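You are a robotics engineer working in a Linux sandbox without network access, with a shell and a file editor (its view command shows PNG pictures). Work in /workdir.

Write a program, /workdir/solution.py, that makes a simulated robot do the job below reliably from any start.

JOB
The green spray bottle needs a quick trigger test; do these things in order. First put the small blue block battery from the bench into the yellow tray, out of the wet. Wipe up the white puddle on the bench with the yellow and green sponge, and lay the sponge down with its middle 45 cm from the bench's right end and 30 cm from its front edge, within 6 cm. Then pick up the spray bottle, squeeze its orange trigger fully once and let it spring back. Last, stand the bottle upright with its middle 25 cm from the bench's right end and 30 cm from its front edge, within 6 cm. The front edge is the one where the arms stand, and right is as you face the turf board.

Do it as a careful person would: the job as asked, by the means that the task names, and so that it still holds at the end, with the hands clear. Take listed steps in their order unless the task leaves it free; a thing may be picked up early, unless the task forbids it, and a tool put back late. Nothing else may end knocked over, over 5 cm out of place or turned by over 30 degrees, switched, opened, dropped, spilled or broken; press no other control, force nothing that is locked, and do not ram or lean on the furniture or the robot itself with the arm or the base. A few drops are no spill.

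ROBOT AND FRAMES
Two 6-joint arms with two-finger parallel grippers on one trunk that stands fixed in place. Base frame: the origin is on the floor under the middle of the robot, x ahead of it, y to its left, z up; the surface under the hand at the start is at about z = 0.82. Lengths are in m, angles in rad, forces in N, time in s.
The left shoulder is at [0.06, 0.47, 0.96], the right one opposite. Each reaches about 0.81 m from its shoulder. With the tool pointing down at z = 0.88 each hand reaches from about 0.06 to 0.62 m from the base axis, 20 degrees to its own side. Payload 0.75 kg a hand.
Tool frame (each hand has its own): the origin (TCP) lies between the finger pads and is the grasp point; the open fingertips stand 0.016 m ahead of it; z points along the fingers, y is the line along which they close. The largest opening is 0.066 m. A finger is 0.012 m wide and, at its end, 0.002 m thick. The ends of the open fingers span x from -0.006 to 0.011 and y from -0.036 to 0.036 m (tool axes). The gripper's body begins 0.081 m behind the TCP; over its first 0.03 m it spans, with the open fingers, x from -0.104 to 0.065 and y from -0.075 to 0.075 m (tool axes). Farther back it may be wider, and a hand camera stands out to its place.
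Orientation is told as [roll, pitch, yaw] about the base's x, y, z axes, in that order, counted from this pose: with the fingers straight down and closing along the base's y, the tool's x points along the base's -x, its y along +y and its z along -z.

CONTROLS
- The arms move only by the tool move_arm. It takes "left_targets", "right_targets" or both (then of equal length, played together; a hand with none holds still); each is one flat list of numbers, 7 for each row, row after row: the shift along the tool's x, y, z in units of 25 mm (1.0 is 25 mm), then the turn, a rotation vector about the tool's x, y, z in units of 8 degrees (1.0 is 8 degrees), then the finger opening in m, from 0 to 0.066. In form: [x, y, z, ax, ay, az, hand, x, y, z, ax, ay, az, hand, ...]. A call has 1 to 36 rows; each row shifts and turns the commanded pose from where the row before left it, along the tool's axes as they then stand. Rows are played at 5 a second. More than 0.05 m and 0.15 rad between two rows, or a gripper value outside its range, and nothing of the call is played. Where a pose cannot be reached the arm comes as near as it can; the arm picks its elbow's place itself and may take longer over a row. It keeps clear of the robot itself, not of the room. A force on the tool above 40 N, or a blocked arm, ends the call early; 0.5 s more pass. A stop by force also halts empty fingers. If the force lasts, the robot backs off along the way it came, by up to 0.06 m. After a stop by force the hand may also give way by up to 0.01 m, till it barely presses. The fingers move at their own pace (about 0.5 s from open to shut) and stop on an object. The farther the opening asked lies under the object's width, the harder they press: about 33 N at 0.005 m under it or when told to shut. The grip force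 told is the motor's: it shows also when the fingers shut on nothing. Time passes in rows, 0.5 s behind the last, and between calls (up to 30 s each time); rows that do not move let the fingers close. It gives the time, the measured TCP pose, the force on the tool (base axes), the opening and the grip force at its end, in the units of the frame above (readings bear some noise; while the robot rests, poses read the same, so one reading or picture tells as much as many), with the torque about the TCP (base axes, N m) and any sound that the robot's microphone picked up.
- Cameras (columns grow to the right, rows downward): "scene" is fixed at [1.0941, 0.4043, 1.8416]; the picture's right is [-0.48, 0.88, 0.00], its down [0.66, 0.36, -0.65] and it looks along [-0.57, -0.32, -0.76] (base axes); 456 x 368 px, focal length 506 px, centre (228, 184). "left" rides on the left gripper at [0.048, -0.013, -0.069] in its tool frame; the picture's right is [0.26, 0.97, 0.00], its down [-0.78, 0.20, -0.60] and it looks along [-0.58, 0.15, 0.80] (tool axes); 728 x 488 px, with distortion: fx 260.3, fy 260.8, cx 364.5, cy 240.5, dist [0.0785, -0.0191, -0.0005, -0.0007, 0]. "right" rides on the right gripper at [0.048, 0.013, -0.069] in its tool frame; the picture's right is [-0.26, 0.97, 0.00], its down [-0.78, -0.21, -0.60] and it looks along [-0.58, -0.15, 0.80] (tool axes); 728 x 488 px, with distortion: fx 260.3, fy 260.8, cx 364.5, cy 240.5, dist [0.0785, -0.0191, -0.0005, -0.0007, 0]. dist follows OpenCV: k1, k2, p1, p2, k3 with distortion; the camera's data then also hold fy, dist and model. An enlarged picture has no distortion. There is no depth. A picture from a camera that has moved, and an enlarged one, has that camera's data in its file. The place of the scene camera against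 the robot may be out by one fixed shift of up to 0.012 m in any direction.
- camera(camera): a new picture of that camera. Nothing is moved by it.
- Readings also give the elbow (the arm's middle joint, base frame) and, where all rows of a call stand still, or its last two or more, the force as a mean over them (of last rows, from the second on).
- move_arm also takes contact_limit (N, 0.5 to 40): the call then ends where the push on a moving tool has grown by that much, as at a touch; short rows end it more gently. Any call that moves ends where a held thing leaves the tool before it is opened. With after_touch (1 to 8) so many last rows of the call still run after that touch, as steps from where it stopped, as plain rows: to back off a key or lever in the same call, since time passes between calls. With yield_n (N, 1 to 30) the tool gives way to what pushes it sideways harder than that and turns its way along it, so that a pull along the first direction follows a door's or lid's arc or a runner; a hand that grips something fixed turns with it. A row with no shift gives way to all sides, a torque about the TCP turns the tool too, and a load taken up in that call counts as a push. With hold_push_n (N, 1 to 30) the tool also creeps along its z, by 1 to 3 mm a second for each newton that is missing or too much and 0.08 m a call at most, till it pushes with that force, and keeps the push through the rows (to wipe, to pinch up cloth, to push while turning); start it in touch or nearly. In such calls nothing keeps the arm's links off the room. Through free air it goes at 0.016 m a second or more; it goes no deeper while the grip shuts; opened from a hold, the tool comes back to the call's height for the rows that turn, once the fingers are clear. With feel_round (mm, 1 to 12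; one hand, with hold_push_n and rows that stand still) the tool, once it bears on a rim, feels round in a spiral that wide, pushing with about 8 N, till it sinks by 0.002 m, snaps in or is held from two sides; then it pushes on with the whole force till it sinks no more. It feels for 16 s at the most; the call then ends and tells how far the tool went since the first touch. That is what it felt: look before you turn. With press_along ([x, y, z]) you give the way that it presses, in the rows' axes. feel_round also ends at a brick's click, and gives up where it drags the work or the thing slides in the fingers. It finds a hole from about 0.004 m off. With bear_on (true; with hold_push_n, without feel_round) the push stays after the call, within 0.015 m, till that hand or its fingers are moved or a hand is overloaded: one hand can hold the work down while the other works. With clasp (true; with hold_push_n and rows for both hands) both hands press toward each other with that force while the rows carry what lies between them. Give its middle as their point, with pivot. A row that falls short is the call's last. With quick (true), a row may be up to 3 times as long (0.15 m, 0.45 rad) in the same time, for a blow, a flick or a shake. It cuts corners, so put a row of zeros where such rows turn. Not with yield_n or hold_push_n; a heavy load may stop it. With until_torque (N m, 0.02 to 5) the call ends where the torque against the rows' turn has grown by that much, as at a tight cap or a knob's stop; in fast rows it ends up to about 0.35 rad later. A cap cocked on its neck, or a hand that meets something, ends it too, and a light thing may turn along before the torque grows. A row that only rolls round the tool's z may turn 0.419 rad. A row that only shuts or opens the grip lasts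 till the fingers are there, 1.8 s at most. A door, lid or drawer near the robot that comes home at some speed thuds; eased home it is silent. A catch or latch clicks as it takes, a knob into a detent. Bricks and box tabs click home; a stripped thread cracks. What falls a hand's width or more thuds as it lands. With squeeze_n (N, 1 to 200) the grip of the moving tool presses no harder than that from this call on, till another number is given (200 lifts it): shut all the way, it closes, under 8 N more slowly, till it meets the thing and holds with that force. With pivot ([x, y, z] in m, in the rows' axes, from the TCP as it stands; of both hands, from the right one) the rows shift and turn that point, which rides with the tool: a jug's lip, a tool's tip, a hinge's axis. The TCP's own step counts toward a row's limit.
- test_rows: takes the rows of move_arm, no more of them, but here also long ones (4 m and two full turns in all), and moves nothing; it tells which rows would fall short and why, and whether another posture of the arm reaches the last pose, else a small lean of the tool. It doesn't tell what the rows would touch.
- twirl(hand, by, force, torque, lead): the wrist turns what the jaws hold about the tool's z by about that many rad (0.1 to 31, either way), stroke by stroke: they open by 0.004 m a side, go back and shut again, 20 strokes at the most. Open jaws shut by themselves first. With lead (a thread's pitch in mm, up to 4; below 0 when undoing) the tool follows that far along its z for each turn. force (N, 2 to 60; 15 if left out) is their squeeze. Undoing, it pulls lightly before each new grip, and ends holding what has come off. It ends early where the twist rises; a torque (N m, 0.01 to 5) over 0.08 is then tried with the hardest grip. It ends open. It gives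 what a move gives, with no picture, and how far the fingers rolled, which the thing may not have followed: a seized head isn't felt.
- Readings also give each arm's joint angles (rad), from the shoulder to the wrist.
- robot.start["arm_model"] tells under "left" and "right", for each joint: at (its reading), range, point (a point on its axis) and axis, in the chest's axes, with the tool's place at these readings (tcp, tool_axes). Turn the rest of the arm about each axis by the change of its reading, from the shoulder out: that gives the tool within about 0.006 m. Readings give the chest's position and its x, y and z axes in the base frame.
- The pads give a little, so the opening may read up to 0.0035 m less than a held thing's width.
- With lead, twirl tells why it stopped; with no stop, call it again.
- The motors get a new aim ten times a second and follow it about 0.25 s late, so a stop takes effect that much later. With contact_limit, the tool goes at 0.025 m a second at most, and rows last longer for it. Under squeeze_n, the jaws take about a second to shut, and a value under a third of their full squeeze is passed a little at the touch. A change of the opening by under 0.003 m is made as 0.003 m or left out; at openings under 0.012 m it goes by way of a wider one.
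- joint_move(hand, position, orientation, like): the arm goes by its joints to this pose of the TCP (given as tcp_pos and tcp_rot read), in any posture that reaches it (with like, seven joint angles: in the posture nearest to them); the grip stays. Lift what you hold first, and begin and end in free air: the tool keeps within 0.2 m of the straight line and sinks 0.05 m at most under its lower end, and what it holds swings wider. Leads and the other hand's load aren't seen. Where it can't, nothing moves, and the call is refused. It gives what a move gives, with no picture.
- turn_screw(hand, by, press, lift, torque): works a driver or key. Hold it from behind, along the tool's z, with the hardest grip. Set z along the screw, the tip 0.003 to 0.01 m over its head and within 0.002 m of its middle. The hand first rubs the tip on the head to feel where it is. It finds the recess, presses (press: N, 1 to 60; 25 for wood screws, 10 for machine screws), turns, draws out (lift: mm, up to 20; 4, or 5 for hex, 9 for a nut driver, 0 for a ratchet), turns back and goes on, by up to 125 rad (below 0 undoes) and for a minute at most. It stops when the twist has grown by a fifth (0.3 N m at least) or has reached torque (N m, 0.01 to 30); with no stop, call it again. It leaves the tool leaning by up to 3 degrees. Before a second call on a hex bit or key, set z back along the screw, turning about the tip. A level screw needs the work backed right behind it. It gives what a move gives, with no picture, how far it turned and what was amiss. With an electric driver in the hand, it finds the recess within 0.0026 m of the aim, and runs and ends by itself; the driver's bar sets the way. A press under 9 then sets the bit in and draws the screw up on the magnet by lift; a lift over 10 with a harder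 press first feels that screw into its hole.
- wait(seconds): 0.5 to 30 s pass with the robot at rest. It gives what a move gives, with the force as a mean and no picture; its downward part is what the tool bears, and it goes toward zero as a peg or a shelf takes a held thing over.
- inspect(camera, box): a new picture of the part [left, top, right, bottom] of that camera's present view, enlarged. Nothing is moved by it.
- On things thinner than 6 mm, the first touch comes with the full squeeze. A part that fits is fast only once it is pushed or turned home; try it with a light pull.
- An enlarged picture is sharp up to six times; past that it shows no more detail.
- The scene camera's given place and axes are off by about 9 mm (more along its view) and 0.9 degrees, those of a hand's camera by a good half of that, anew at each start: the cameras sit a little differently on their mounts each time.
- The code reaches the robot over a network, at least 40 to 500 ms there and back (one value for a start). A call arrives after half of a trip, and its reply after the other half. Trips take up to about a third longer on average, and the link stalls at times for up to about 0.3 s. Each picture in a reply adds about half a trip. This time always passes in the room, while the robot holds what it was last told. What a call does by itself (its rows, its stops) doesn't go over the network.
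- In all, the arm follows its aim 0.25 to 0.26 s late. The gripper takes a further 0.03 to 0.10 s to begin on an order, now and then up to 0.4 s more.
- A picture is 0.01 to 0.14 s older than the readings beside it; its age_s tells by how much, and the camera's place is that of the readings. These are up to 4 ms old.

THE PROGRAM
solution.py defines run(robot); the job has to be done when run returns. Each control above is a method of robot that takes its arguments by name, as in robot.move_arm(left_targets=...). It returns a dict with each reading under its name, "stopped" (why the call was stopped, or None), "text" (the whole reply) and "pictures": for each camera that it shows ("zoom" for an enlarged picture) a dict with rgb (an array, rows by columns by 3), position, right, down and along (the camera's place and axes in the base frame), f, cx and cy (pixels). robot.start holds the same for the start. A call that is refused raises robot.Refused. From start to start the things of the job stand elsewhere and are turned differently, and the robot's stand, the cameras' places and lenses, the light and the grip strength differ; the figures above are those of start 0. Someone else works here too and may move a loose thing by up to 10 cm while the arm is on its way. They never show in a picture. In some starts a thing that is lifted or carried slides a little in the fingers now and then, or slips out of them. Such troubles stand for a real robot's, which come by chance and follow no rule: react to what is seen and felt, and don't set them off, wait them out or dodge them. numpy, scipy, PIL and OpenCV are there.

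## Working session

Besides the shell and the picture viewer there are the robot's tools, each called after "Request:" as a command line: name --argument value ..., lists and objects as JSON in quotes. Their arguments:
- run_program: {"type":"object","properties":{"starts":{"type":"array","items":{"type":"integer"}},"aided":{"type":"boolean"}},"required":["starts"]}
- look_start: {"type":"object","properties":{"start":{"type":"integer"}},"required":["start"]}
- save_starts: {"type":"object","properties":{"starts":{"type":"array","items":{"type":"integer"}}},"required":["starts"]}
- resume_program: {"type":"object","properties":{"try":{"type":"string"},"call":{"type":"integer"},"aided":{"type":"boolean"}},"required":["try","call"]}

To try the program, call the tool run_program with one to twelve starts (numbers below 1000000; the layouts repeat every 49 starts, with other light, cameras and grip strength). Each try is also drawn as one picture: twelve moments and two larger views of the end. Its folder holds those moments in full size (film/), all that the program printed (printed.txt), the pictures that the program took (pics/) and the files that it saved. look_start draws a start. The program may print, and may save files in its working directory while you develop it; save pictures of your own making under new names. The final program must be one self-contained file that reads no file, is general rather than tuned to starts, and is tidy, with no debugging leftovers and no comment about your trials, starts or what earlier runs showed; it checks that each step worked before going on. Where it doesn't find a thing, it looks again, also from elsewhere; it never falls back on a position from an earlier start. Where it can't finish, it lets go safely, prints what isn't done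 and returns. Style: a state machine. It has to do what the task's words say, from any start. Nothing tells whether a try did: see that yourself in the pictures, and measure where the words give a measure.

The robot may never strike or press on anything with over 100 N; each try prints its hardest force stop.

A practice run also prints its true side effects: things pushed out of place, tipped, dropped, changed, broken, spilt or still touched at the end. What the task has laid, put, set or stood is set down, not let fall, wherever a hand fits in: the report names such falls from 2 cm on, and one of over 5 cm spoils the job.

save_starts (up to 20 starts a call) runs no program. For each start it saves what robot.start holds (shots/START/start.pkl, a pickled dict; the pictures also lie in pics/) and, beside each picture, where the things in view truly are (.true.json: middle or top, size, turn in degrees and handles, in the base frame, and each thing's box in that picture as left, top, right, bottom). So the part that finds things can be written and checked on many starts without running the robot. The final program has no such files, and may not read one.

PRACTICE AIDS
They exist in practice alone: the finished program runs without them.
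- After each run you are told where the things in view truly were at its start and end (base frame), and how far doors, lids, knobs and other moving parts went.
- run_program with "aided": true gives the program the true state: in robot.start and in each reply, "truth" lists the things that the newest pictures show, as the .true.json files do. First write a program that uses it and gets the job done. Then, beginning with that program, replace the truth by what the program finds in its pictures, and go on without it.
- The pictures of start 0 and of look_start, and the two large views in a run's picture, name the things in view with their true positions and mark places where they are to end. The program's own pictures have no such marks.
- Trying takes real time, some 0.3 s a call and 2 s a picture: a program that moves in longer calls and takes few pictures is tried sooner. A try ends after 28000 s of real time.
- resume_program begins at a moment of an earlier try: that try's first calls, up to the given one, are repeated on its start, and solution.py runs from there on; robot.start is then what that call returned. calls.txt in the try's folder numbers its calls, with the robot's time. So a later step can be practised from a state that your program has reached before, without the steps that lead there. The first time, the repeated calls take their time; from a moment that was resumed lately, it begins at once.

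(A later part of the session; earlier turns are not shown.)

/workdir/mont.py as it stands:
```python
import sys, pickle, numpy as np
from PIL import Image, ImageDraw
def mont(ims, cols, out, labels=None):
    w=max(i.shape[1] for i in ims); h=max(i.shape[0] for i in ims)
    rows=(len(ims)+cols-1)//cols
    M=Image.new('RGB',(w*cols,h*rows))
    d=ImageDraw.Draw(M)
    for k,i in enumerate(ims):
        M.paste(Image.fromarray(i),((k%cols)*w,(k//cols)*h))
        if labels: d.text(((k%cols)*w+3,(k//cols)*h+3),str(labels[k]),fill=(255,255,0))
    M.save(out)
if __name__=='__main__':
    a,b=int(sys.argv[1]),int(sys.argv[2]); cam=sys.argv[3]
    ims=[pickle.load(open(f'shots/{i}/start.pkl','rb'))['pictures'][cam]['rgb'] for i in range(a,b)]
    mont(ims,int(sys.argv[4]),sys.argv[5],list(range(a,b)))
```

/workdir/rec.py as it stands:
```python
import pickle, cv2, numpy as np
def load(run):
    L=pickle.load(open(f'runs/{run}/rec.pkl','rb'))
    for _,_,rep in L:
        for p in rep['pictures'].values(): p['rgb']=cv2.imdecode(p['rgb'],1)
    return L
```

Request:
run_program --starts '[121,122,123,124,125,126,127,129,130,131,132,167]'

```text
start 121: the program ran to its end; ended at 266 s after 178 calls; force stops 0; side effects: none; picture: runs/022_start121/film.png
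truly, at the start (base frame, m): block battery middle [0.632, 0.101, 0.828], turned -90.0 degrees; samples tray middle [0.585, 0.38, 0.84], turned -126.0 degrees; sponge middle [0.371, 0.319, 0.836]; bench top top [0.615, 0.42, 0.82], turned -90.0 degrees; small spray bottle trigger middle [0.279, -0.082, 1.0], turned to -0.0 degrees (shut 0.0, open 20.0); small spray bottle middle [0.281, -0.052, 0.932], turned 85.0 degrees; filter head middle [0.737, -0.08, 0.917], turned -90.0 degrees; sprinkler cap with the brown nozzle middle [0.742, 0.015, 0.946], turned -90.0 degrees; barbed tee middle [0.55, 0.37, 0.831], turned -126.0 degrees; sprinkler riser with the brown nozzle middle [0.742, 0.015, 0.9], slid to -0.0 (shut 0.0, open 0.08); pipe offcut middle [0.417, 0.5, 0.828], turned -90.0 degrees; barbed end stop middle [0.586, 0.331, 0.831], turned -136.0 degrees; filter bowl middle [0.737, -0.08, 0.861], turned -90.0 degrees; tall pop-up sprinkler middle [0.742, 0.015, 0.88], turned -90.0 degrees; sprinkler cap with the green nozzle middle [0.747, 0.085, 0.911], turned -90.0 degrees; sprinkler riser with the green nozzle middle [0.747, 0.085, 0.882], slid to -0.0 (shut 0.0, open 0.045)
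truly, at the end (base frame, m): block battery middle [0.591, 0.39, 0.831], turned -125.0 degrees; samples tray middle [0.587, 0.38, 0.84], turned -125.0 degrees; sponge middle [0.538, 0.092, 0.836]; bench top top [0.615, 0.42, 0.82], turned -90.0 degrees; small spray bottle trigger middle [0.575, -0.082, 1.0], turned to -0.0 degrees (shut 0.0, open 20.0); small spray bottle middle [0.548, -0.097, 0.932], turned -150.0 degrees; pipe offcut middle [0.417, 0.5, 0.828], turned -90.0 degrees; barbed tee middle [0.552, 0.37, 0.831], turned -123.0 degrees; measuring jug middle [0.36, 0.735, 0.892], turned -90.0 degrees; barbed elbow middle [0.589, 0.424, 0.831], turned -128.0 degrees; barbed end stop middle [0.588, 0.331, 0.831], turned -135.0 degrees
truly, parts that move: small spray bottle trigger turns from 0 (shut) to 20 (open) degrees: -0 at the start, -0 to 20 on the way, -0 at the end; sprinkler riser with the brown nozzle slides from 0 (shut) to 80 (open) mm: -0 at the start, -0 to -0 on the way, -0 at the end; sprinkler riser with the green nozzle slides from 0 (shut) to 45 (open) mm: -0 at the start, -0 to -0 on the way, -0 at the end; station one bleed lever turns from 0 (shut) to 90 (open) degrees: 0 at the start, 0 to 0 on the way, 0 at the end; drip line bleed lever turns from 0 (shut) to 90 (open) degrees: 0 at the start, 0 to 0 on the way, 0 at the end; blue tap lever turns from 0 (shut) to 90 (open) degrees: 0 at the start, 0 to 0 on the way, 0 at the end

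start 122: the program ran to its end; ended at 240 s after 154 calls; force stops 0; side effects: none; picture: runs/022_start122/film.png
truly, at the start (base frame, m): block battery middle [0.543, -0.076, 0.828], turned 46.0 degrees; samples tray middle [0.549, 0.301, 0.84], turned -88.0 degrees; sponge middle [0.299, 0.154, 0.836]; small spray bottle trigger middle [0.479, -0.356, 1.0], turned to -0.0 degrees (shut 0.0, open 20.0); small spray bottle middle [0.459, -0.333, 0.932], turned 130.0 degrees; barbed tee middle [0.527, 0.272, 0.831], turned -88.0 degrees; barbed end stop middle [0.58, 0.263, 0.831], turned -98.0 degrees; barbed elbow middle [0.525, 0.338, 0.831], turned -88.0 degrees; pipe offcut middle [0.412, 0.4, 0.828], turned -90.0 degrees; filter head middle [0.732, -0.18, 0.917], turned -90.0 degrees; barbed joiner middle [0.58, 0.332, 0.831], turned -80.0 degrees; sprinkler cap with the brown nozzle middle [0.737, -0.085, 0.946], turned -90.0 degrees; filter bowl middle [0.732, -0.18, 0.861], turned -90.0 degrees; sprinkler riser with the brown nozzle middle [0.737, -0.085, 0.9], slid to -0.0 (shut 0.0, open 0.08); catch cup middle [0.727, 0.09, 0.868], turned -90.0 degrees; tall pop-up sprinkler middle [0.737, -0.085, 0.88], turned -90.0 degrees
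truly, at the end (base frame, m): block battery middle [0.552, 0.311, 0.831], turned 33.0 degrees; samples tray middle [0.552, 0.3, 0.84], turned -88.0 degrees; sponge middle [0.537, -0.006, 0.836]; bench top top [0.615, 0.32, 0.82], turned -90.0 degrees; small spray bottle trigger middle [0.573, -0.187, 1.0], turned to -0.0 degrees (shut 0.0, open 20.0); small spray bottle middle [0.547, -0.202, 0.932], turned -151.0 degrees; pipe offcut middle [0.412, 0.4, 0.828], turned -90.0 degrees; measuring jug middle [0.36, 0.635, 0.892], turned -90.0 degrees; barbed elbow middle [0.527, 0.337, 0.831], turned -88.0 degrees; barbed tee middle [0.53, 0.271, 0.831], turned -88.0 degrees; barbed joiner middle [0.583, 0.331, 0.831], turned -80.0 degrees; barbed end stop middle [0.582, 0.262, 0.831], turned -98.0 degrees
truly, parts that move: small spray bottle trigger turns from 0 (shut) to 20 (open) degrees: -0 at the start, -0 to 20 on the way, -0 at the end; sprinkler riser with the brown nozzle slides from 0 (shut) to 80 (open) mm: -0 at the start, -0 to -0 on the way, -0 at the end; sprinkler riser with the green nozzle slides from 0 (shut) to 45 (open) mm: -0 at the start, -0 to -0 on the way, -0 at the end

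start 123: the program ran to its end; ended at 265 s after 149 calls; force stops 0; side effects: none; picture: runs/022_start123/film.png
truly, at the start (base frame, m): block battery middle [0.603, 0.104, 0.828], turned 29.0 degrees; samples tray middle [0.465, 0.214, 0.84], turned -103.0 degrees; sponge middle [0.299, 0.252, 0.836]; bench top top [0.565, 0.37, 0.82], turned -90.0 degrees; small spray bottle trigger middle [0.288, -0.125, 1.0], turned to -0.0 degrees (shut 0.0, open 20.0); small spray bottle middle [0.306, -0.15, 0.932], turned -55.0 degrees; measuring jug middle [0.31, 0.685, 0.892], turned -90.0 degrees; insulating tape middle [0.495, 0.685, 0.829], turned -90.0 degrees; cross screwdriver middle [0.495, 0.87, 0.835], turned -86.0 degrees; filter head middle [0.687, -0.13, 0.917], turned -90.0 degrees; pipe offcut middle [0.367, 0.45, 0.828], turned -90.0 degrees; station module middle [0.606, 0.73, 0.837], turned -93.0 degrees; sprinkler cap with the brown nozzle middle [0.692, -0.035, 0.946], turned -90.0 degrees; filter bowl middle [0.687, -0.13, 0.861], turned -90.0 degrees; station module middle [0.618, 0.794, 0.837], turned -76.0 degrees; station module middle [0.603, 0.86, 0.837], turned -96.0 degrees
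truly, at the end (base frame, m): block battery middle [0.468, 0.222, 0.831], turned 61.0 degrees; samples tray middle [0.467, 0.213, 0.84], turned -104.0 degrees; sponge middle [0.479, 0.027, 0.836]; bench top top [0.565, 0.37, 0.82], turned -90.0 degrees; small spray bottle trigger middle [0.526, -0.138, 1.0], turned to -0.0 degrees (shut 0.0, open 20.0); small spray bottle middle [0.5, -0.154, 0.932], turned -149.0 degrees; pipe offcut middle [0.367, 0.45, 0.828], turned -90.0 degrees; barbed elbow middle [0.454, 0.256, 0.831], turned -104.0 degrees; measuring jug middle [0.31, 0.685, 0.892], turned -90.0 degrees; barbed tee middle [0.438, 0.192, 0.831], turned -102.0 degrees; barbed joiner middle [0.505, 0.235, 0.831], turned -96.0 degrees; barbed end stop middle [0.487, 0.169, 0.831], turned -114.0 degrees
truly, parts that move: small spray bottle trigger turns from 0 (shut) to 20 (open) degrees: -0 at the start, -0 to 20 on the way, -0 at the end; sprinkler riser with the brown nozzle slides from 0 (shut) to 80 (open) mm: -0 at the start, -0 to -0 on the way, -0 at the end; blue tap lever turns from 0 (shut) to 90 (open) degrees: 0 at the start, 0 to 0 on the way, 0 at the end; sprinkler riser with the green nozzle slides from 0 (shut) to 45 (open) mm: -0 at the start, -0 to -0 on the way, -0 at the end

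start 124: the program ran to its end; ended at 293 s after 177 calls; force stops 0; side effects: none; picture: runs/022_start124/film.png
truly, at the start (base frame, m): block battery middle [0.625, 0.099, 0.828], turned 84.0 degrees; samples tray middle [0.548, 0.254, 0.84], turned -156.0 degrees; sponge middle [0.373, 0.199, 0.836]; bench top top [0.615, 0.42, 0.82], turned -90.0 degrees; small spray bottle trigger middle [0.319, -0.264, 1.0], turned to -0.0 degrees (shut 0.0, open 20.0); small spray bottle middle [0.346, -0.249, 0.932], turned 30.0 degrees; measuring jug middle [0.36, 0.735, 0.892], turned -90.0 degrees; insulating tape middle [0.545, 0.735, 0.829], turned -90.0 degrees; pipe offcut middle [0.398, 0.5, 0.828], turned -90.0 degrees; cross screwdriver middle [0.545, 0.92, 0.835], turned -86.0 degrees; station module middle [0.656, 0.78, 0.837], turned -93.0 degrees; filter head middle [0.718, -0.08, 0.917], turned -90.0 degrees; sprinkler cap with the brown nozzle middle [0.723, 0.015, 0.946], turned -90.0 degrees; station module middle [0.668, 0.844, 0.837], turned -76.0 degrees; filter bowl middle [0.718, -0.08, 0.861], turned -90.0 degrees; barbed end stop middle [0.525, 0.211, 0.831], turned -166.0 degrees
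truly, at the end (base frame, m): block battery middle [0.555, 0.256, 0.831], turned 114.0 degrees; samples tray middle [0.548, 0.254, 0.84], turned -156.0 degrees; sponge middle [0.535, 0.093, 0.836]; bench top top [0.615, 0.42, 0.82], turned -90.0 degrees; small spray bottle trigger middle [0.559, -0.071, 1.0], turned to -0.0 degrees (shut 0.0, open 20.0); small spray bottle middle [0.538, -0.094, 0.932], turned -133.0 degrees; pipe offcut middle [0.398, 0.5, 0.828], turned -90.0 degrees; barbed tee middle [0.513, 0.263, 0.831], turned -156.0 degrees; barbed end stop middle [0.525, 0.211, 0.831], turned -166.0 degrees; barbed elbow middle [0.574, 0.29, 0.831], turned -156.0 degrees
truly, parts that move: small spray bottle trigger turns from 0 (shut) to 20 (open) degrees: -0 at the start, -0 to 20 on the way, -0 at the end; sprinkler riser with the brown nozzle slides from 0 (shut) to 80 (open) mm: -0 at the start, -0 to -0 on the way, -0 at the end; sprinkler riser with the green nozzle slides from 0 (shut) to 45 (open) mm: -0 at the start, -0 to -0 on the way, -0 at the end; drip line bleed lever turns from 0 (shut) to 90 (open) degrees: 0 at the start, 0 to 0 on the way, 0 at the end; blue tap lever turns from 0 (shut) to 90 (open) degrees: 0 at the start, 0 to 0 on the way, 0 at the end

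start 125: the program ran to its end; ended at 274 s after 150 calls; force stops 0; side effects: none; picture: runs/022_start125/film.png
truly, at the start (base frame, m): block battery middle [0.626, 0.046, 0.828], turned 25.0 degrees; samples tray middle [0.535, 0.225, 0.84], turned -95.0 degrees; sponge middle [0.282, 0.212, 0.836]; bench top top [0.615, 0.37, 0.82], turned -90.0 degrees; small spray bottle trigger middle [0.346, -0.211, 1.0], turned to -0.0 degrees (shut 0.0, open 20.0); small spray bottle middle [0.373, -0.226, 0.932], turned -29.0 degrees; measuring jug middle [0.36, 0.685, 0.892], turned -90.0 degrees; insulating tape middle [0.545, 0.685, 0.829], turned -90.0 degrees; cross screwdriver middle [0.545, 0.87, 0.835], turned -86.0 degrees; pipe offcut middle [0.407, 0.45, 0.828], turned -90.0 degrees; station module middle [0.656, 0.73, 0.837], turned -93.0 degrees; station module middle [0.668, 0.794, 0.837], turned -76.0 degrees; station module middle [0.653, 0.86, 0.837], turned -96.0 degrees; station module middle [0.663, 0.925, 0.837], turned -82.0 degrees
truly, at the end (base frame, m): block battery middle [0.534, 0.23, 0.831], turned 70.0 degrees; samples tray middle [0.537, 0.223, 0.84], turned -95.0 degrees; sponge middle [0.535, 0.038, 0.836]; bench top top [0.615, 0.37, 0.82], turned -90.0 degrees; small spray bottle trigger middle [0.577, -0.133, 1.0], turned to -0.0 degrees (shut 0.0, open 20.0); small spray bottle middle [0.55, -0.148, 0.932], turned -151.0 degrees; pipe offcut middle [0.407, 0.45, 0.828], turned -90.0 degrees; measuring jug middle [0.36, 0.685, 0.892], turned -90.0 degrees; barbed elbow middle [0.517, 0.263, 0.831], turned -95.0 degrees; barbed tee middle [0.51, 0.197, 0.831], turned -87.0 degrees; barbed joiner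 middle [0.571, 0.25, 0.831], turned -87.0 degrees
truly, parts that move: small spray bottle trigger turns from 0 (shut) to 20 (open) degrees: -0 at the start, -0 to 20 on the way, -0 at the end; sprinkler riser with the brown nozzle slides from 0 (shut) to 80 (open) mm: -0 at the start, -0 to -0 on the way, -0 at the end; sprinkler riser with the green nozzle slides from 0 (shut) to 45 (open) mm: -0 at the start, -0 to -0 on the way, -0 at the end; drip line bleed lever turns from 0 (shut) to 90 (open) degrees: 0 at the start, 0 to 0 on the way, 0 at the end

start 126: the program ran to its end; ended at 231 s after 151 calls; force stops 0; side effects: none; picture: runs/022_start126/film.png
truly, at the start (base frame, m): block battery middle [0.441, -0.066, 0.828], turned -174.0 degrees; samples tray middle [0.511, 0.261, 0.84], turned 130.0 degrees; sponge middle [0.315, 0.263, 0.836]; bench top top [0.565, 0.37, 0.82], turned -90.0 degrees; small spray bottle middle [0.352, -0.141, 0.932], turned 9.0 degrees; pipe offcut middle [0.354, 0.45, 0.828], turned -90.0 degrees; measuring jug middle [0.31, 0.685, 0.892], turned -90.0 degrees; filter head middle [0.674, -0.13, 0.917], turned -90.0 degrees; sprinkler cap with the brown nozzle middle [0.679, -0.035, 0.946], turned -90.0 degrees; sprinkler riser with the brown nozzle middle [0.679, -0.035, 0.9], slid to -0.0 (shut 0.0, open 0.08); filter bowl middle [0.674, -0.13, 0.861], turned -90.0 degrees; barbed end stop middle [0.463, 0.272, 0.831], turned 120.0 degrees; tall pop-up sprinkler middle [0.679, -0.035, 0.88], turned -90.0 degrees; sprinkler cap with the green nozzle middle [0.684, 0.035, 0.911], turned -90.0 degrees; barbed tee middle [0.511, 0.297, 0.831], turned 130.0 degrees; sprinkler riser with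 the green nozzle middle [0.684, 0.035, 0.882], slid to -0.0 (shut 0.0, open 0.045)
truly, at the end (base frame, m): block battery middle [0.523, 0.255, 0.831], turned -63.0 degrees; samples tray middle [0.513, 0.261, 0.84], turned 130.0 degrees; sponge middle [0.499, 0.047, 0.836]; bench top top [0.565, 0.37, 0.82], turned -90.0 degrees; small spray bottle trigger middle [0.456, -0.172, 1.0], turned to -0.0 degrees (shut 0.0, open 20.0); small spray bottle middle [0.482, -0.157, 0.932], turned 29.0 degrees; pipe offcut middle [0.354, 0.45, 0.828], turned -90.0 degrees; barbed end stop middle [0.466, 0.272, 0.831], turned 120.0 degrees; measuring jug middle [0.31, 0.685, 0.892], turned -90.0 degrees; barbed tee middle [0.513, 0.297, 0.831], turned 130.0 degrees; barbed joiner middle [0.508, 0.217, 0.831], turned 138.0 degrees; barbed elbow middle [0.555, 0.246, 0.831], turned 130.0 degrees
truly, parts that move: sprinkler riser with the brown nozzle slides from 0 (shut) to 80 (open) mm: -0 at the start, -0 to -0 on the way, -0 at the end; sprinkler riser with the green nozzle slides from 0 (shut) to 45 (open) mm: -0 at the start, -0 to -0 on the way, -0 at the end; small spray bottle trigger turns from 0 (shut) to 20 (open) degrees: -0 at the start, -0 to 20 on the way, -0 at the end; blue tap lever turns from 0 (shut) to 90 (open) degrees: 0 at the start, 0 to 0 on the way, 0 at the end; drip line bleed lever turns from 0 (shut) to 90 (open) degrees: 0 at the start, 0 to 0 on the way, 0 at the end

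start 127: the program ran to its end; ended at 241 s after 149 calls; force stops 0; side effects: none; picture: runs/022_start127/film.png
truly, at the start (base frame, m): block battery middle [0.548, -0.049, 0.828], turned -39.0 degrees; samples tray middle [0.541, 0.364, 0.84], turned -74.0 degrees; sponge middle [0.465, 0.142, 0.836]; bench top top [0.615, 0.37, 0.82], turned -90.0 degrees; small spray bottle trigger middle [0.414, -0.151, 1.0], turned to -0.0 degrees (shut 0.0, open 20.0); small spray bottle middle [0.421, -0.121, 0.932], turned 76.0 degrees; barbed tee middle [0.526, 0.331, 0.831], turned -74.0 degrees
truly, at the end (base frame, m): block battery middle [0.546, 0.378, 0.831], turned 41.0 degrees; samples tray middle [0.545, 0.363, 0.84], turned -75.0 degrees; sponge middle [0.538, 0.047, 0.836]; bench top top [0.615, 0.37, 0.82], turned -90.0 degrees; small spray bottle trigger middle [0.483, -0.188, 1.0], turned to -0.0 degrees (shut 0.0, open 20.0); small spray bottle middle [0.51, -0.172, 0.932], turned 31.0 degrees; pipe offcut middle [0.405, 0.45, 0.828], turned -90.0 degrees; barbed elbow middle [0.513, 0.396, 0.831], turned -64.0 degrees; measuring jug middle [0.36, 0.685, 0.892], turned -90.0 degrees; barbed tee middle [0.53, 0.33, 0.831], turned -75.0 degrees; barbed joiner middle [0.568, 0.401, 0.831], turned -67.0 degrees; barbed end stop middle [0.585, 0.33, 0.831], turned -83.0 degrees
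truly, parts that move: small spray bottle trigger turns from 0 (shut) to 20 (open) degrees: -0 at the start, -0 to 20 on the way, -0 at the end; sprinkler riser with the brown nozzle slides from 0 (shut) to 80 (open) mm: -0 at the start, -0 to -0 on the way, -0 at the end; sprinkler riser with the green nozzle slides from 0 (shut) to 45 (open) mm: -0 at the start, -0 to -0 on the way, -0 at the end

start 129: the program ran to its end; ended at 331 s after 189 calls; force stops 0; side effects: none; picture: runs/022_start129/film.png
truly, at the start (base frame, m): block battery middle [0.568, -0.032, 0.828], turned -172.0 degrees; samples tray middle [0.531, 0.249, 0.84], turned 22.0 degrees; sponge middle [0.314, 0.056, 0.836]; bench top top [0.615, 0.32, 0.82], turned -90.0 degrees; small spray bottle trigger middle [0.295, -0.248, 1.0], turned to -0.0 degrees (shut 0.0, open 20.0); small spray bottle middle [0.292, -0.217, 0.932], turned 96.0 degrees; barbed elbow middle [0.505, 0.213, 0.831], turned 22.0 degrees; barbed joiner middle [0.491, 0.267, 0.831], turned 30.0 degrees; barbed tee middle [0.566, 0.238, 0.831], turned 22.0 degrees; barbed end stop middle [0.556, 0.291, 0.831], turned 12.0 degrees; pipe offcut middle [0.404, 0.4, 0.828], turned -90.0 degrees; catch cup middle [0.719, 0.09, 0.868], turned -90.0 degrees; sprinkler cap with the green nozzle middle [0.734, -0.015, 0.911], turned -90.0 degrees; catch cup middle [0.729, 0.19, 0.868], turned -90.0 degrees; sprinkler riser with the green nozzle middle [0.734, -0.015, 0.882], slid to -0.0 (shut 0.0, open 0.045)
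truly, at the end (base frame, m): block battery middle [0.526, 0.241, 0.831], turned -142.0 degrees; samples tray middle [0.532, 0.248, 0.84], turned 22.0 degrees; sponge middle [0.526, -0.019, 0.836]; bench top top [0.615, 0.32, 0.82], turned -90.0 degrees; small spray bottle trigger middle [0.581, -0.176, 1.0], turned to -0.0 degrees (shut 0.0, open 20.0); small spray bottle middle [0.556, -0.193, 0.932], turned -148.0 degrees; pipe offcut middle [0.404, 0.4, 0.828], turned -90.0 degrees; measuring jug middle [0.36, 0.635, 0.892], turned -90.0 degrees; barbed joiner middle [0.492, 0.266, 0.831], turned 30.0 degrees; barbed elbow middle [0.506, 0.212, 0.831], turned 22.0 degrees; barbed end stop middle [0.557, 0.29, 0.831], turned 12.0 degrees; barbed tee middle [0.567, 0.237, 0.831], turned 22.0 degrees
truly, parts that move: small spray bottle trigger turns from 0 (shut) to 20 (open) degrees: -0 at the start, -0 to 20 on the way, -0 at the end; sprinkler riser with the green nozzle slides from 0 (shut) to 45 (open) mm: -0 at the start, -0 to -0 on the way, -0 at the end; sprinkler riser with the brown nozzle slides from 0 (shut) to 80 (open) mm: -0 at the start, -0 to -0 on the way, -0 at the end; drip line bleed lever turns from 0 (shut) to 90 (open) degrees: 0 at the start, 0 to 0 on the way, 0 at the end; blue tap lever turns from 0 (shut) to 90 (open) degrees: 0 at the start, 0 to 0 on the way, 0 at the end
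stow_battery: the tray is not in sight

start 130: the program ran to its end; ended at 276 s after 151 calls; force stops 0; side effects: none; picture: runs/022_start130/film.png
truly, at the start (base frame, m): block battery middle [0.634, 0.074, 0.828], turned -23.0 degrees; samples tray middle [0.51, 0.339, 0.84], turned -2.0 degrees; sponge middle [0.281, 0.115, 0.836]; bench top top [0.615, 0.37, 0.82], turned -90.0 degrees; small spray bottle trigger middle [0.441, -0.26, 1.0], turned to -0.0 degrees (shut 0.0, open 20.0); small spray bottle middle [0.453, -0.232, 0.932], turned 67.0 degrees; barbed elbow middle [0.471, 0.317, 0.831], turned -2.0 degrees; barbed tee middle [0.537, 0.315, 0.831], turned -2.0 degrees; barbed joiner middle [0.481, 0.372, 0.831], turned 6.0 degrees; pipe offcut middle [0.403, 0.45, 0.828], turned -90.0 degrees; barbed end stop middle [0.55, 0.367, 0.831], turned -12.0 degrees; filter head middle [0.723, -0.13, 0.917], turned -90.0 degrees; catch cup middle [0.718, 0.14, 0.868], turned -90.0 degrees; sprinkler cap with the green nozzle middle [0.733, 0.035, 0.911], turned -90.0 degrees; sprinkler cap with the brown nozzle middle [0.728, -0.035, 0.946], turned -90.0 degrees
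truly, at the end (base frame, m): block battery middle [0.501, 0.33, 0.831], turned -90.0 degrees; samples tray middle [0.511, 0.338, 0.84], turned -2.0 degrees; sponge middle [0.547, 0.053, 0.836]; bench top top [0.615, 0.37, 0.82], turned -90.0 degrees; small spray bottle trigger middle [0.47, -0.171, 1.0], turned to -0.0 degrees (shut 0.0, open 20.0); small spray bottle middle [0.497, -0.156, 0.932], turned 29.0 degrees; pipe offcut middle [0.403, 0.45, 0.828], turned -90.0 degrees; barbed joiner middle [0.482, 0.371, 0.831], turned 6.0 degrees; barbed elbow middle [0.471, 0.316, 0.831], turned 1.0 degrees; measuring jug middle [0.36, 0.685, 0.892], turned -90.0 degrees; barbed end stop middle [0.55, 0.366, 0.831], turned -12.0 degrees; barbed tee middle [0.542, 0.312, 0.831], turned -14.0 degrees
truly, parts that move: small spray bottle trigger turns from 0 (shut) to 20 (open) degrees: -0 at the start, -0 to 20 on the way, -0 at the end; sprinkler riser with the brown nozzle slides from 0 (shut) to 80 (open) mm: -0 at the start, -0 to -0 on the way, -0 at the end; sprinkler riser with the green nozzle slides from 0 (shut) to 45 (open) mm: -0 at the start, -0 to -0 on the way, -0 at the end

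start 131: the program ran to its end; ended at 299 s after 170 calls; force stops 0; side effects: none; picture: runs/022_start131/film.png
truly, at the start (base frame, m): block battery middle [0.544, 0.005, 0.828], turned 58.0 degrees; samples tray middle [0.58, 0.275, 0.84], turned -104.0 degrees; sponge middle [0.379, 0.239, 0.836]; bench top top [0.615, 0.32, 0.82], turned -90.0 degrees; small spray bottle trigger middle [0.354, -0.222, 1.0], turned to -0.0 degrees (shut 0.0, open 20.0); small spray bottle middle [0.331, -0.243, 0.932], turned -137.0 degrees; barbed tee middle [0.551, 0.253, 0.831], turned -104.0 degrees; pipe offcut middle [0.398, 0.4, 0.828], turned -90.0 degrees; barbed end stop middle [0.599, 0.23, 0.831], turned -114.0 degrees; barbed elbow middle [0.567, 0.317, 0.831], turned -104.0 degrees; barbed joiner middle [0.618, 0.296, 0.831], turned -96.0 degrees; filter head middle [0.718, -0.18, 0.917], turned -90.0 degrees; catch cup middle [0.713, 0.09, 0.868], turned -90.0 degrees; sprinkler cap with the brown nozzle middle [0.723, -0.085, 0.946], turned -90.0 degrees; catch cup middle [0.723, 0.19, 0.868], turned -90.0 degrees; sprinkler riser with the brown nozzle middle [0.723, -0.085, 0.9], slid to -0.0 (shut 0.0, open 0.08)
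truly, at the end (base frame, m): block battery middle [0.58, 0.285, 0.831], turned 76.0 degrees; samples tray middle [0.582, 0.274, 0.84], turned -104.0 degrees; sponge middle [0.535, -0.009, 0.836]; bench top top [0.615, 0.32, 0.82], turned -90.0 degrees; small spray bottle trigger middle [0.57, -0.18, 1.0], turned to -0.0 degrees (shut 0.0, open 20.0); small spray bottle middle [0.544, -0.196, 0.932], turned -149.0 degrees; pipe offcut middle [0.398, 0.4, 0.828], turned -90.0 degrees; measuring jug middle [0.36, 0.635, 0.892], turned -90.0 degrees; barbed elbow middle [0.568, 0.316, 0.831], turned -110.0 degrees; barbed tee middle [0.553, 0.253, 0.831], turned -100.0 degrees
truly, parts that move: small spray bottle trigger turns from 0 (shut) to 20 (open) degrees: -0 at the start, -0 to 20 on the way, -0 at the end; sprinkler riser with the brown nozzle slides from 0 (shut) to 80 (open) mm: -0 at the start, -0 to -0 on the way, -0 at the end; sprinkler riser with the green nozzle slides from 0 (shut) to 45 (open) mm: -0 at the start, -0 to -0 on the way, -0 at the end
pick_sponge: a finger has come down on the sponge

start 132: the program ran to its end; ended at 429 s after 262 calls; force stops 0; side effects: spray tipped; picture: runs/022_start132/film.png
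truly, at the start (base frame, m): block battery middle [0.635, 0.108, 0.828], turned -161.0 degrees; samples tray middle [0.571, 0.339, 0.84], turned 35.0 degrees; sponge middle [0.411, 0.307, 0.836]; small spray bottle trigger middle [0.509, -0.106, 1.0], turned to -0.0 degrees (shut 0.0, open 20.0); small spray bottle middle [0.497, -0.078, 0.932], turned 113.0 degrees; barbed elbow middle [0.553, 0.298, 0.831], turned 35.0 degrees; barbed joiner middle [0.528, 0.348, 0.831], turned 43.0 degrees; barbed tee middle [0.607, 0.336, 0.831], turned 35.0 degrees; barbed end stop middle [0.586, 0.385, 0.831], turned 25.0 degrees; pipe offcut middle [0.468, 0.5, 0.828], turned -90.0 degrees
truly, at the end (base frame, m): block battery middle [0.568, 0.33, 0.831], turned -157.0 degrees; samples tray middle [0.573, 0.337, 0.84], turned 35.0 degrees; sponge middle [0.6, 0.107, 0.836]; bench top top [0.665, 0.42, 0.82], turned -90.0 degrees; small spray bottle trigger middle [0.355, -0.244, 0.836], turned to -0.0 degrees (shut 0.0, open 20.0); small spray bottle middle [0.398, -0.183, 0.842], turned 120.0 degrees; pipe offcut middle [0.468, 0.5, 0.828], turned -90.0 degrees; barbed joiner middle [0.53, 0.346, 0.831], turned 43.0 degrees; barbed elbow middle [0.556, 0.297, 0.831], turned 35.0 degrees; barbed end stop middle [0.588, 0.384, 0.831], turned 25.0 degrees; barbed tee middle [0.609, 0.335, 0.831], turned 35.0 degrees
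truly, parts that move: small spray bottle trigger turns from 0 (shut) to 20 (open) degrees: -0 at the start, -0 to -0 on the way, -0 at the end; sprinkler riser with the green nozzle slides from 0 (shut) to 45 (open) mm: -0 at the start, -0 to -0 on the way, -0 at the end; sprinkler riser with the brown nozzle slides from 0 (shut) to 80 (open) mm: -0 at the start, -0 to -0 on the way, -0 at the end
stow_battery: the left arm stopped in row 4 (left hand): the held thing left the tool; the commanded pose is now the measured one
put_bottle_aside: the right arm stopped in row 10 (right hand): the held thing left the tool; the commanded pose is now the measured one
pick_bottle: the bottle is not in sight
pick_bottle: the bottle is not in sight
pick_bottle: the bottle is not in sight
pick_bottle: the bottle is not in sight
pick_bottle: the bottle is not in sight
pick_bottle: the bottle is not in sight
pick_bottle: the bottle is not in sight
pick_bottle: the bottle is not in sight
not done: squeeze the trigger
not done: stand the bottle in its place

start 167: the program ran to its end; ended at 322 s after 175 calls; force stops 0; side effects: none; picture: runs/022_start167/film.png
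truly, at the start (base frame, m): block battery middle [0.582, -0.056, 0.828], turned 158.0 degrees; samples tray middle [0.58, 0.247, 0.84], turned -3.0 degrees; sponge middle [0.444, 0.091, 0.836]; bench top top [0.615, 0.27, 0.82], turned -90.0 degrees; small spray bottle trigger middle [0.273, -0.305, 1.0], turned to -0.0 degrees (shut 0.0, open 20.0); small spray bottle middle [0.278, -0.274, 0.932], turned 81.0 degrees; barbed elbow middle [0.541, 0.226, 0.831], turned -3.0 degrees; filter head middle [0.739, -0.23, 0.917], turned -90.0 degrees; sprinkler cap with the brown nozzle middle [0.744, -0.135, 0.946], turned -90.0 degrees; pipe offcut middle [0.419, 0.35, 0.828], turned -90.0 degrees; sprinkler riser with the brown nozzle middle [0.744, -0.135, 0.9], slid to -0.0 (shut 0.0, open 0.08); barbed joiner middle [0.552, 0.28, 0.831], turned 5.0 degrees; filter bowl middle [0.739, -0.23, 0.861], turned -90.0 degrees; tall pop-up sprinkler middle [0.744, -0.135, 0.88], turned -90.0 degrees; barbed tee middle [0.607, 0.223, 0.831], turned -3.0 degrees; sprinkler cap with the green nozzle middle [0.749, -0.065, 0.911], turned -90.0 degrees
truly, at the end (base frame, m): block battery middle [0.57, 0.244, 0.831], turned 72.0 degrees; samples tray middle [0.582, 0.246, 0.84], turned -3.0 degrees; sponge middle [0.523, -0.035, 0.836]; bench top top [0.615, 0.27, 0.82], turned -90.0 degrees; small spray bottle trigger middle [0.563, -0.237, 1.0], turned to -0.0 degrees (shut 0.0, open 20.0); small spray bottle middle [0.537, -0.252, 0.932], turned -149.0 degrees; measuring jug middle [0.36, 0.585, 0.892], turned -90.0 degrees; pipe offcut middle [0.419, 0.35, 0.828], turned -90.0 degrees; barbed joiner middle [0.554, 0.279, 0.831], turned 5.0 degrees; barbed elbow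 middle [0.543, 0.225, 0.831], turned -3.0 degrees; insulating tape middle [0.545, 0.585, 0.829], turned -90.0 degrees
truly, parts that move: small spray bottle trigger turns from 0 (shut) to 20 (open) degrees: -0 at the start, -0 to 20 on the way, -0 at the end; sprinkler riser with the brown nozzle slides from 0 (shut) to 80 (open) mm: -0 at the start, -0 to -0 on the way, -0 at the end; sprinkler riser with the green nozzle slides from 0 (shut) to 45 (open) mm: -0 at the start, -0 to -0 on the way, -0 at the end; station one bleed lever turns from 0 (shut) to 90 (open) degrees: 0 at the start, 0 to 0 on the way, 0 at the end; drip line bleed lever turns from 0 (shut) to 90 (open) degrees: 0 at the start, 0 to 0 on the way, 0 at the end; blue tap lever turns from 0 (shut) to 90 (open) degrees: 0 at the start, 0 to 0 on the way, 0 at the end
```

```bash
cd /workdir && grep -n -E "bottle plan|SETBACK|in hand bottle|left the|heard" runs/022_start132/log.txt | cut -c1-260 | head -30; echo; n=$(grep -n "SETBACK put_bottle_aside" runs/022_start132/log.txt | head -1 | cut -d: -f1); sed -n "$((n-22)),$((n+6))p" runs/022_start132/log.txt | cut -c1-260
```

```text
34:  #27 43.1 l 18  [0.6108, 0.1626, 0.8823] F [-12.7, 3.2, -1.8] w 0.0 24.1 ['stopped in row 4 (left hand): the held thing left the tool; the commanded pose is now the measured one']
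35:SETBACK stow_battery the left arm stopped in row 4 (left hand): the held thing left the tool; the commanded pose is now the measured one
105:  #82 131.4 l 3  [0.4125, 0.3111, 0.8474] F [3.7, -0.2, 1.5] w 0.044 5.8 ['stopped in row 2 (left hand): the held thing left the tool; the commanded pose is now the measured one']
167:bottle plan 177.1 az156 ln40
182:in hand bottle 0.111 [-0.2  2.2 -1.2] [ 0.9 -2.5  1.7]
183:  #137 229.7 r 10  [0.4607, -0.2435, 1.0424] F [-8.7, -2.1, -4.3] w 0.0 23.0 ['stopped in row 10 (right hand): the held thing left the tool; the commanded pose is now the measured one']
184:SETBACK put_bottle_aside the right arm stopped in row 10 (right hand): the held thing left the tool; the commanded pose is now the measured one
202:bottle plan 39.3 az-0 ln40
206:SETBACK pick_bottle the bottle is not in sight
220:bottle plan 59.3 az-0 ln40
224:SETBACK pick_bottle the bottle is not in sight
238:bottle plan 79.3 az-0 ln40
242:SETBACK pick_bottle the bottle is not in sight
256:bottle plan 99.3 az-0 ln40
260:SETBACK pick_bottle the bottle is not in sight
274:bottle plan 119.3 az-0 ln40
278:SETBACK pick_bottle the bottle is not in sight
292:bottle plan 139.3 az-0 ln40
296:SETBACK pick_bottle the bottle is not in sight
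310:bottle plan 159.2 az-0 ln40
314:SETBACK pick_bottle the bottle is not in sight
328:bottle plan 179.3 az-0 ln40
332:SETBACK pick_bottle the bottle is not in sight

leave sponge False 0.044
  #122 203.6 l 3  [0.5942, 0.0959, 0.8955] F [-1.6, 2.1, -7.9] w 0.066 0.0 
  #123 205.9 l 8  [0.5661, 0.1122, 0.9551] F [17.6, -11.3, -3.1] w 0.066 0.0 
  #124 camera {'camera': 'left'}
locate sponge [0.595 0.098] moved [ 4.7 -1.5] -0.131 score 10.8 err [-1.5  1.9 -3.8] [-2.3  3.9  3.2]
bottle plan 177.1 az156 ln40
  #125 210.1 l 15  [0.2727, 0.3949, 1.1215] F [7.7, -4.7, 7.4] w 0.066 0.1 
  #126 211.0 l 0 {'hand': 'left', 'position': [0.2714910516002578, 0.3977052573365272, 1.123818524173891], 'like': [0.4, -0.586, 0.0, 1.918, 0.059698137801519204, 1.570407298959197, 0.014855978229071998], 'orientation': [0.06349836592775004, -0.250052379389190
  #127 214.5 r 14  [0.4907, -0.1193, 1.0802] F [-17.5, -7.8, -6.6] w 0.066 0.1 
  #128 camera {'camera': 'right'}
locate bottle [ 0.498 -0.074] moved [ 2.9 -3.5] 0.176 score 11.5 err [ 1.8 -2.3 -8.9] [-4.1 -1.9  1.4]
  #129 216.7 r 4  [0.4964, -0.1023, 1.0638] F [-17.3, -10.4, -4.6] w 0.066 0.1 
  #130 camera {'camera': 'right'}
locate bottle [ 0.499 -0.074] moved [ 0.962 -0.002] 0.035 score 11.4 err [ 1.8 -2.3 -9.4] [-4.  -2.2  1.4]
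  #131 219.7 r 9  [0.4948, -0.0766, 1.0359] F [-15.3, -10.1, -3.9] w 0.066 0.0 
  #132 221.2 r 4  [0.4997, -0.0766, 1.0428] F [-5.5, -2.6, -5.6] w 0.066 0.0 
  #133 222.5 r 3  [0.4979, -0.0774, 1.0372] F [21.0, 11.2, 2.5] w 0.066 0.0 
  #134 224.0 r 3  [0.4958, -0.0775, 1.0363] F [8.8, 5.3, -0.3] w 0.024 33.5 
  #135 225.9 r 6  [0.4954, -0.0778, 1.0674] F [-8.9, -4.0, -9.6] w 0.023 33.2 
  #136 camera {'camera': 'right'}
in hand bottle 0.111 [-0.2  2.2 -1.2] [ 0.9 -2.5  1.7]
  #137 229.7 r 10  [0.4607, -0.2435, 1.0424] F [-8.7, -2.1, -4.3] w 0.0 23.0 ['stopped in row 10 (right hand): the held thing left the tool; the commanded pose is now the measured one']
SETBACK put_bottle_aside the right arm stopped in row 10 (right hand): the held thing left the tool; the commanded pose is now the measured one
  #138 230.6 l 0 {'hand': 'left', 'position': [0.2714910516002578, 0.3977052573365272, 1.123818524173891], 'like': [0.386, -0.588, 0.0, 1.916, 0.059698137801519204, 1.570407298959197, 0.014855978229071998], 'orientation': [0.06349836592775004, -0.2500523793891
  #139 232.2 r 3  [0.4609, -0.2433, 1.0428] F [-8.8, -1.8, -2.6] w 0.066 0.0 
  #140 234.4 r 7  [0.4654, -0.2599, 1.0971] F [-2.3, 0.9, -6.9] w 0.066 0.0 
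  #141 238.5 r 17  [0.2703, -0.3945, 1.1292] F [9.8, 2.9, 7.4] w 0.066 0.0 
  #142 239.5 r 0 {'hand': 'right', 'position': [0.26820713155756687, -0.39710257646256863, 1.129426205457741], 'like': [0.267, -0.545, 0.0, 1.855, 0.0846169636758283, 1.6522877331022223, -0.022691477941334807], 'orientation': [0.07885660878341517, -0.184841580
  #143 241.2 r 5  [0.2412, -0.3421, 1.1488] F [-7.4, -4.8, -10.0] w 0.066 0.1 
```

View /workdir/runs/022_start132/film.png

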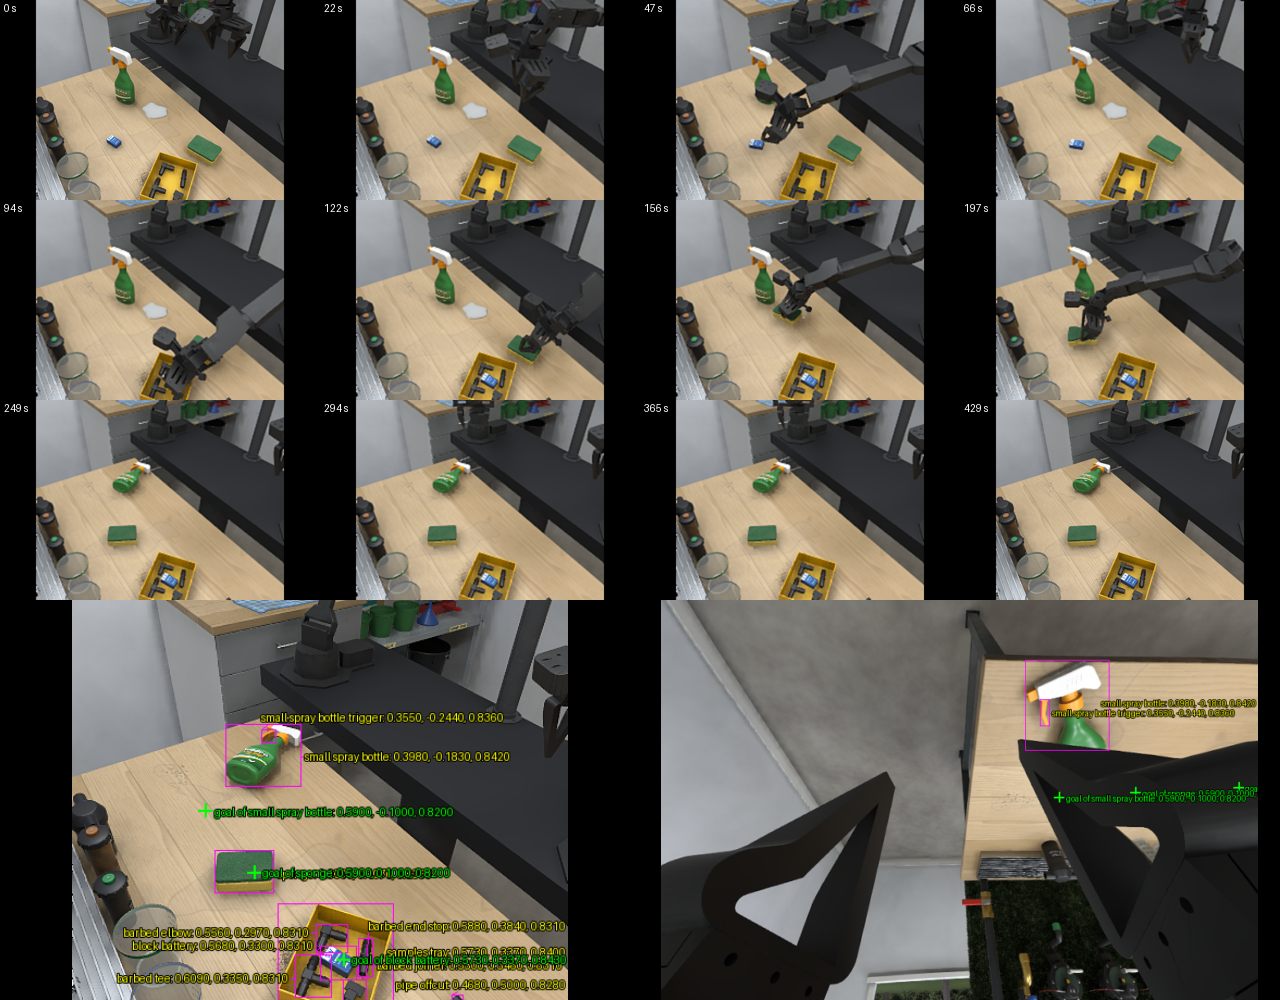

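```bash
cd /workdir && cat pics.py; python3 pics.py 022_start132 128,130,136 0.8 2; ls runs/022_start132 runs/022_start132/film | head -40; cat runs/022_start132/printed.txt | head
```

```text
import sys
from mont import *
from rec import load
import cv2
run=sys.argv[1]; L=load(run)
k=float(sys.argv[3]) if len(sys.argv)>3 else .5; cols=int(sys.argv[4]) if len(sys.argv)>4 else 4
sel=[]
for s in sys.argv[2].split(','):
    a=s.split('-'); sel+=range(int(a[0]),min(int(a[-1])+1,len(L)))
P=[(f'{n} {c}',p['rgb']) for n in sel for c,p in L[n][2]['pictures'].items()]
mont([cv2.resize(im,None,fx=k*488/im.shape[0],fy=k*488/im.shape[0],interpolation=cv2.INTER_AREA) for _,im in P],cols,'v/z.png',[n for n,_ in P])
runs/022_start132:
calls.txt
film
film.png
log.txt
pics
printed.txt
rec.pkl
solution.py

runs/022_start132/film:
00_0s.png
01_22s.png
02_47s.png
03_66s.png
04_94s.png
05_122s.png
06_156s.png
07_197s.png
08_249s.png
09_294s.png
10_365s.png
11_429s.png
stow_battery: the left arm stopped in row 4 (left hand): the held thing left the tool; the commanded pose is now the measured one
put_bottle_aside: the right arm stopped in row 10 (right hand): the held thing left the tool; the commanded pose is now the measured one
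pick_bottle: the bottle is not in sight
pick_bottle: the bottle is not in sight
pick_bottle: the bottle is not in sight
pick_bottle: the bottle is not in sight
pick_bottle: the bottle is not in sight
pick_bottle: the bottle is not in sight
pick_bottle: the bottle is not in sight
pick_bottle: the bottle is not in sight
```

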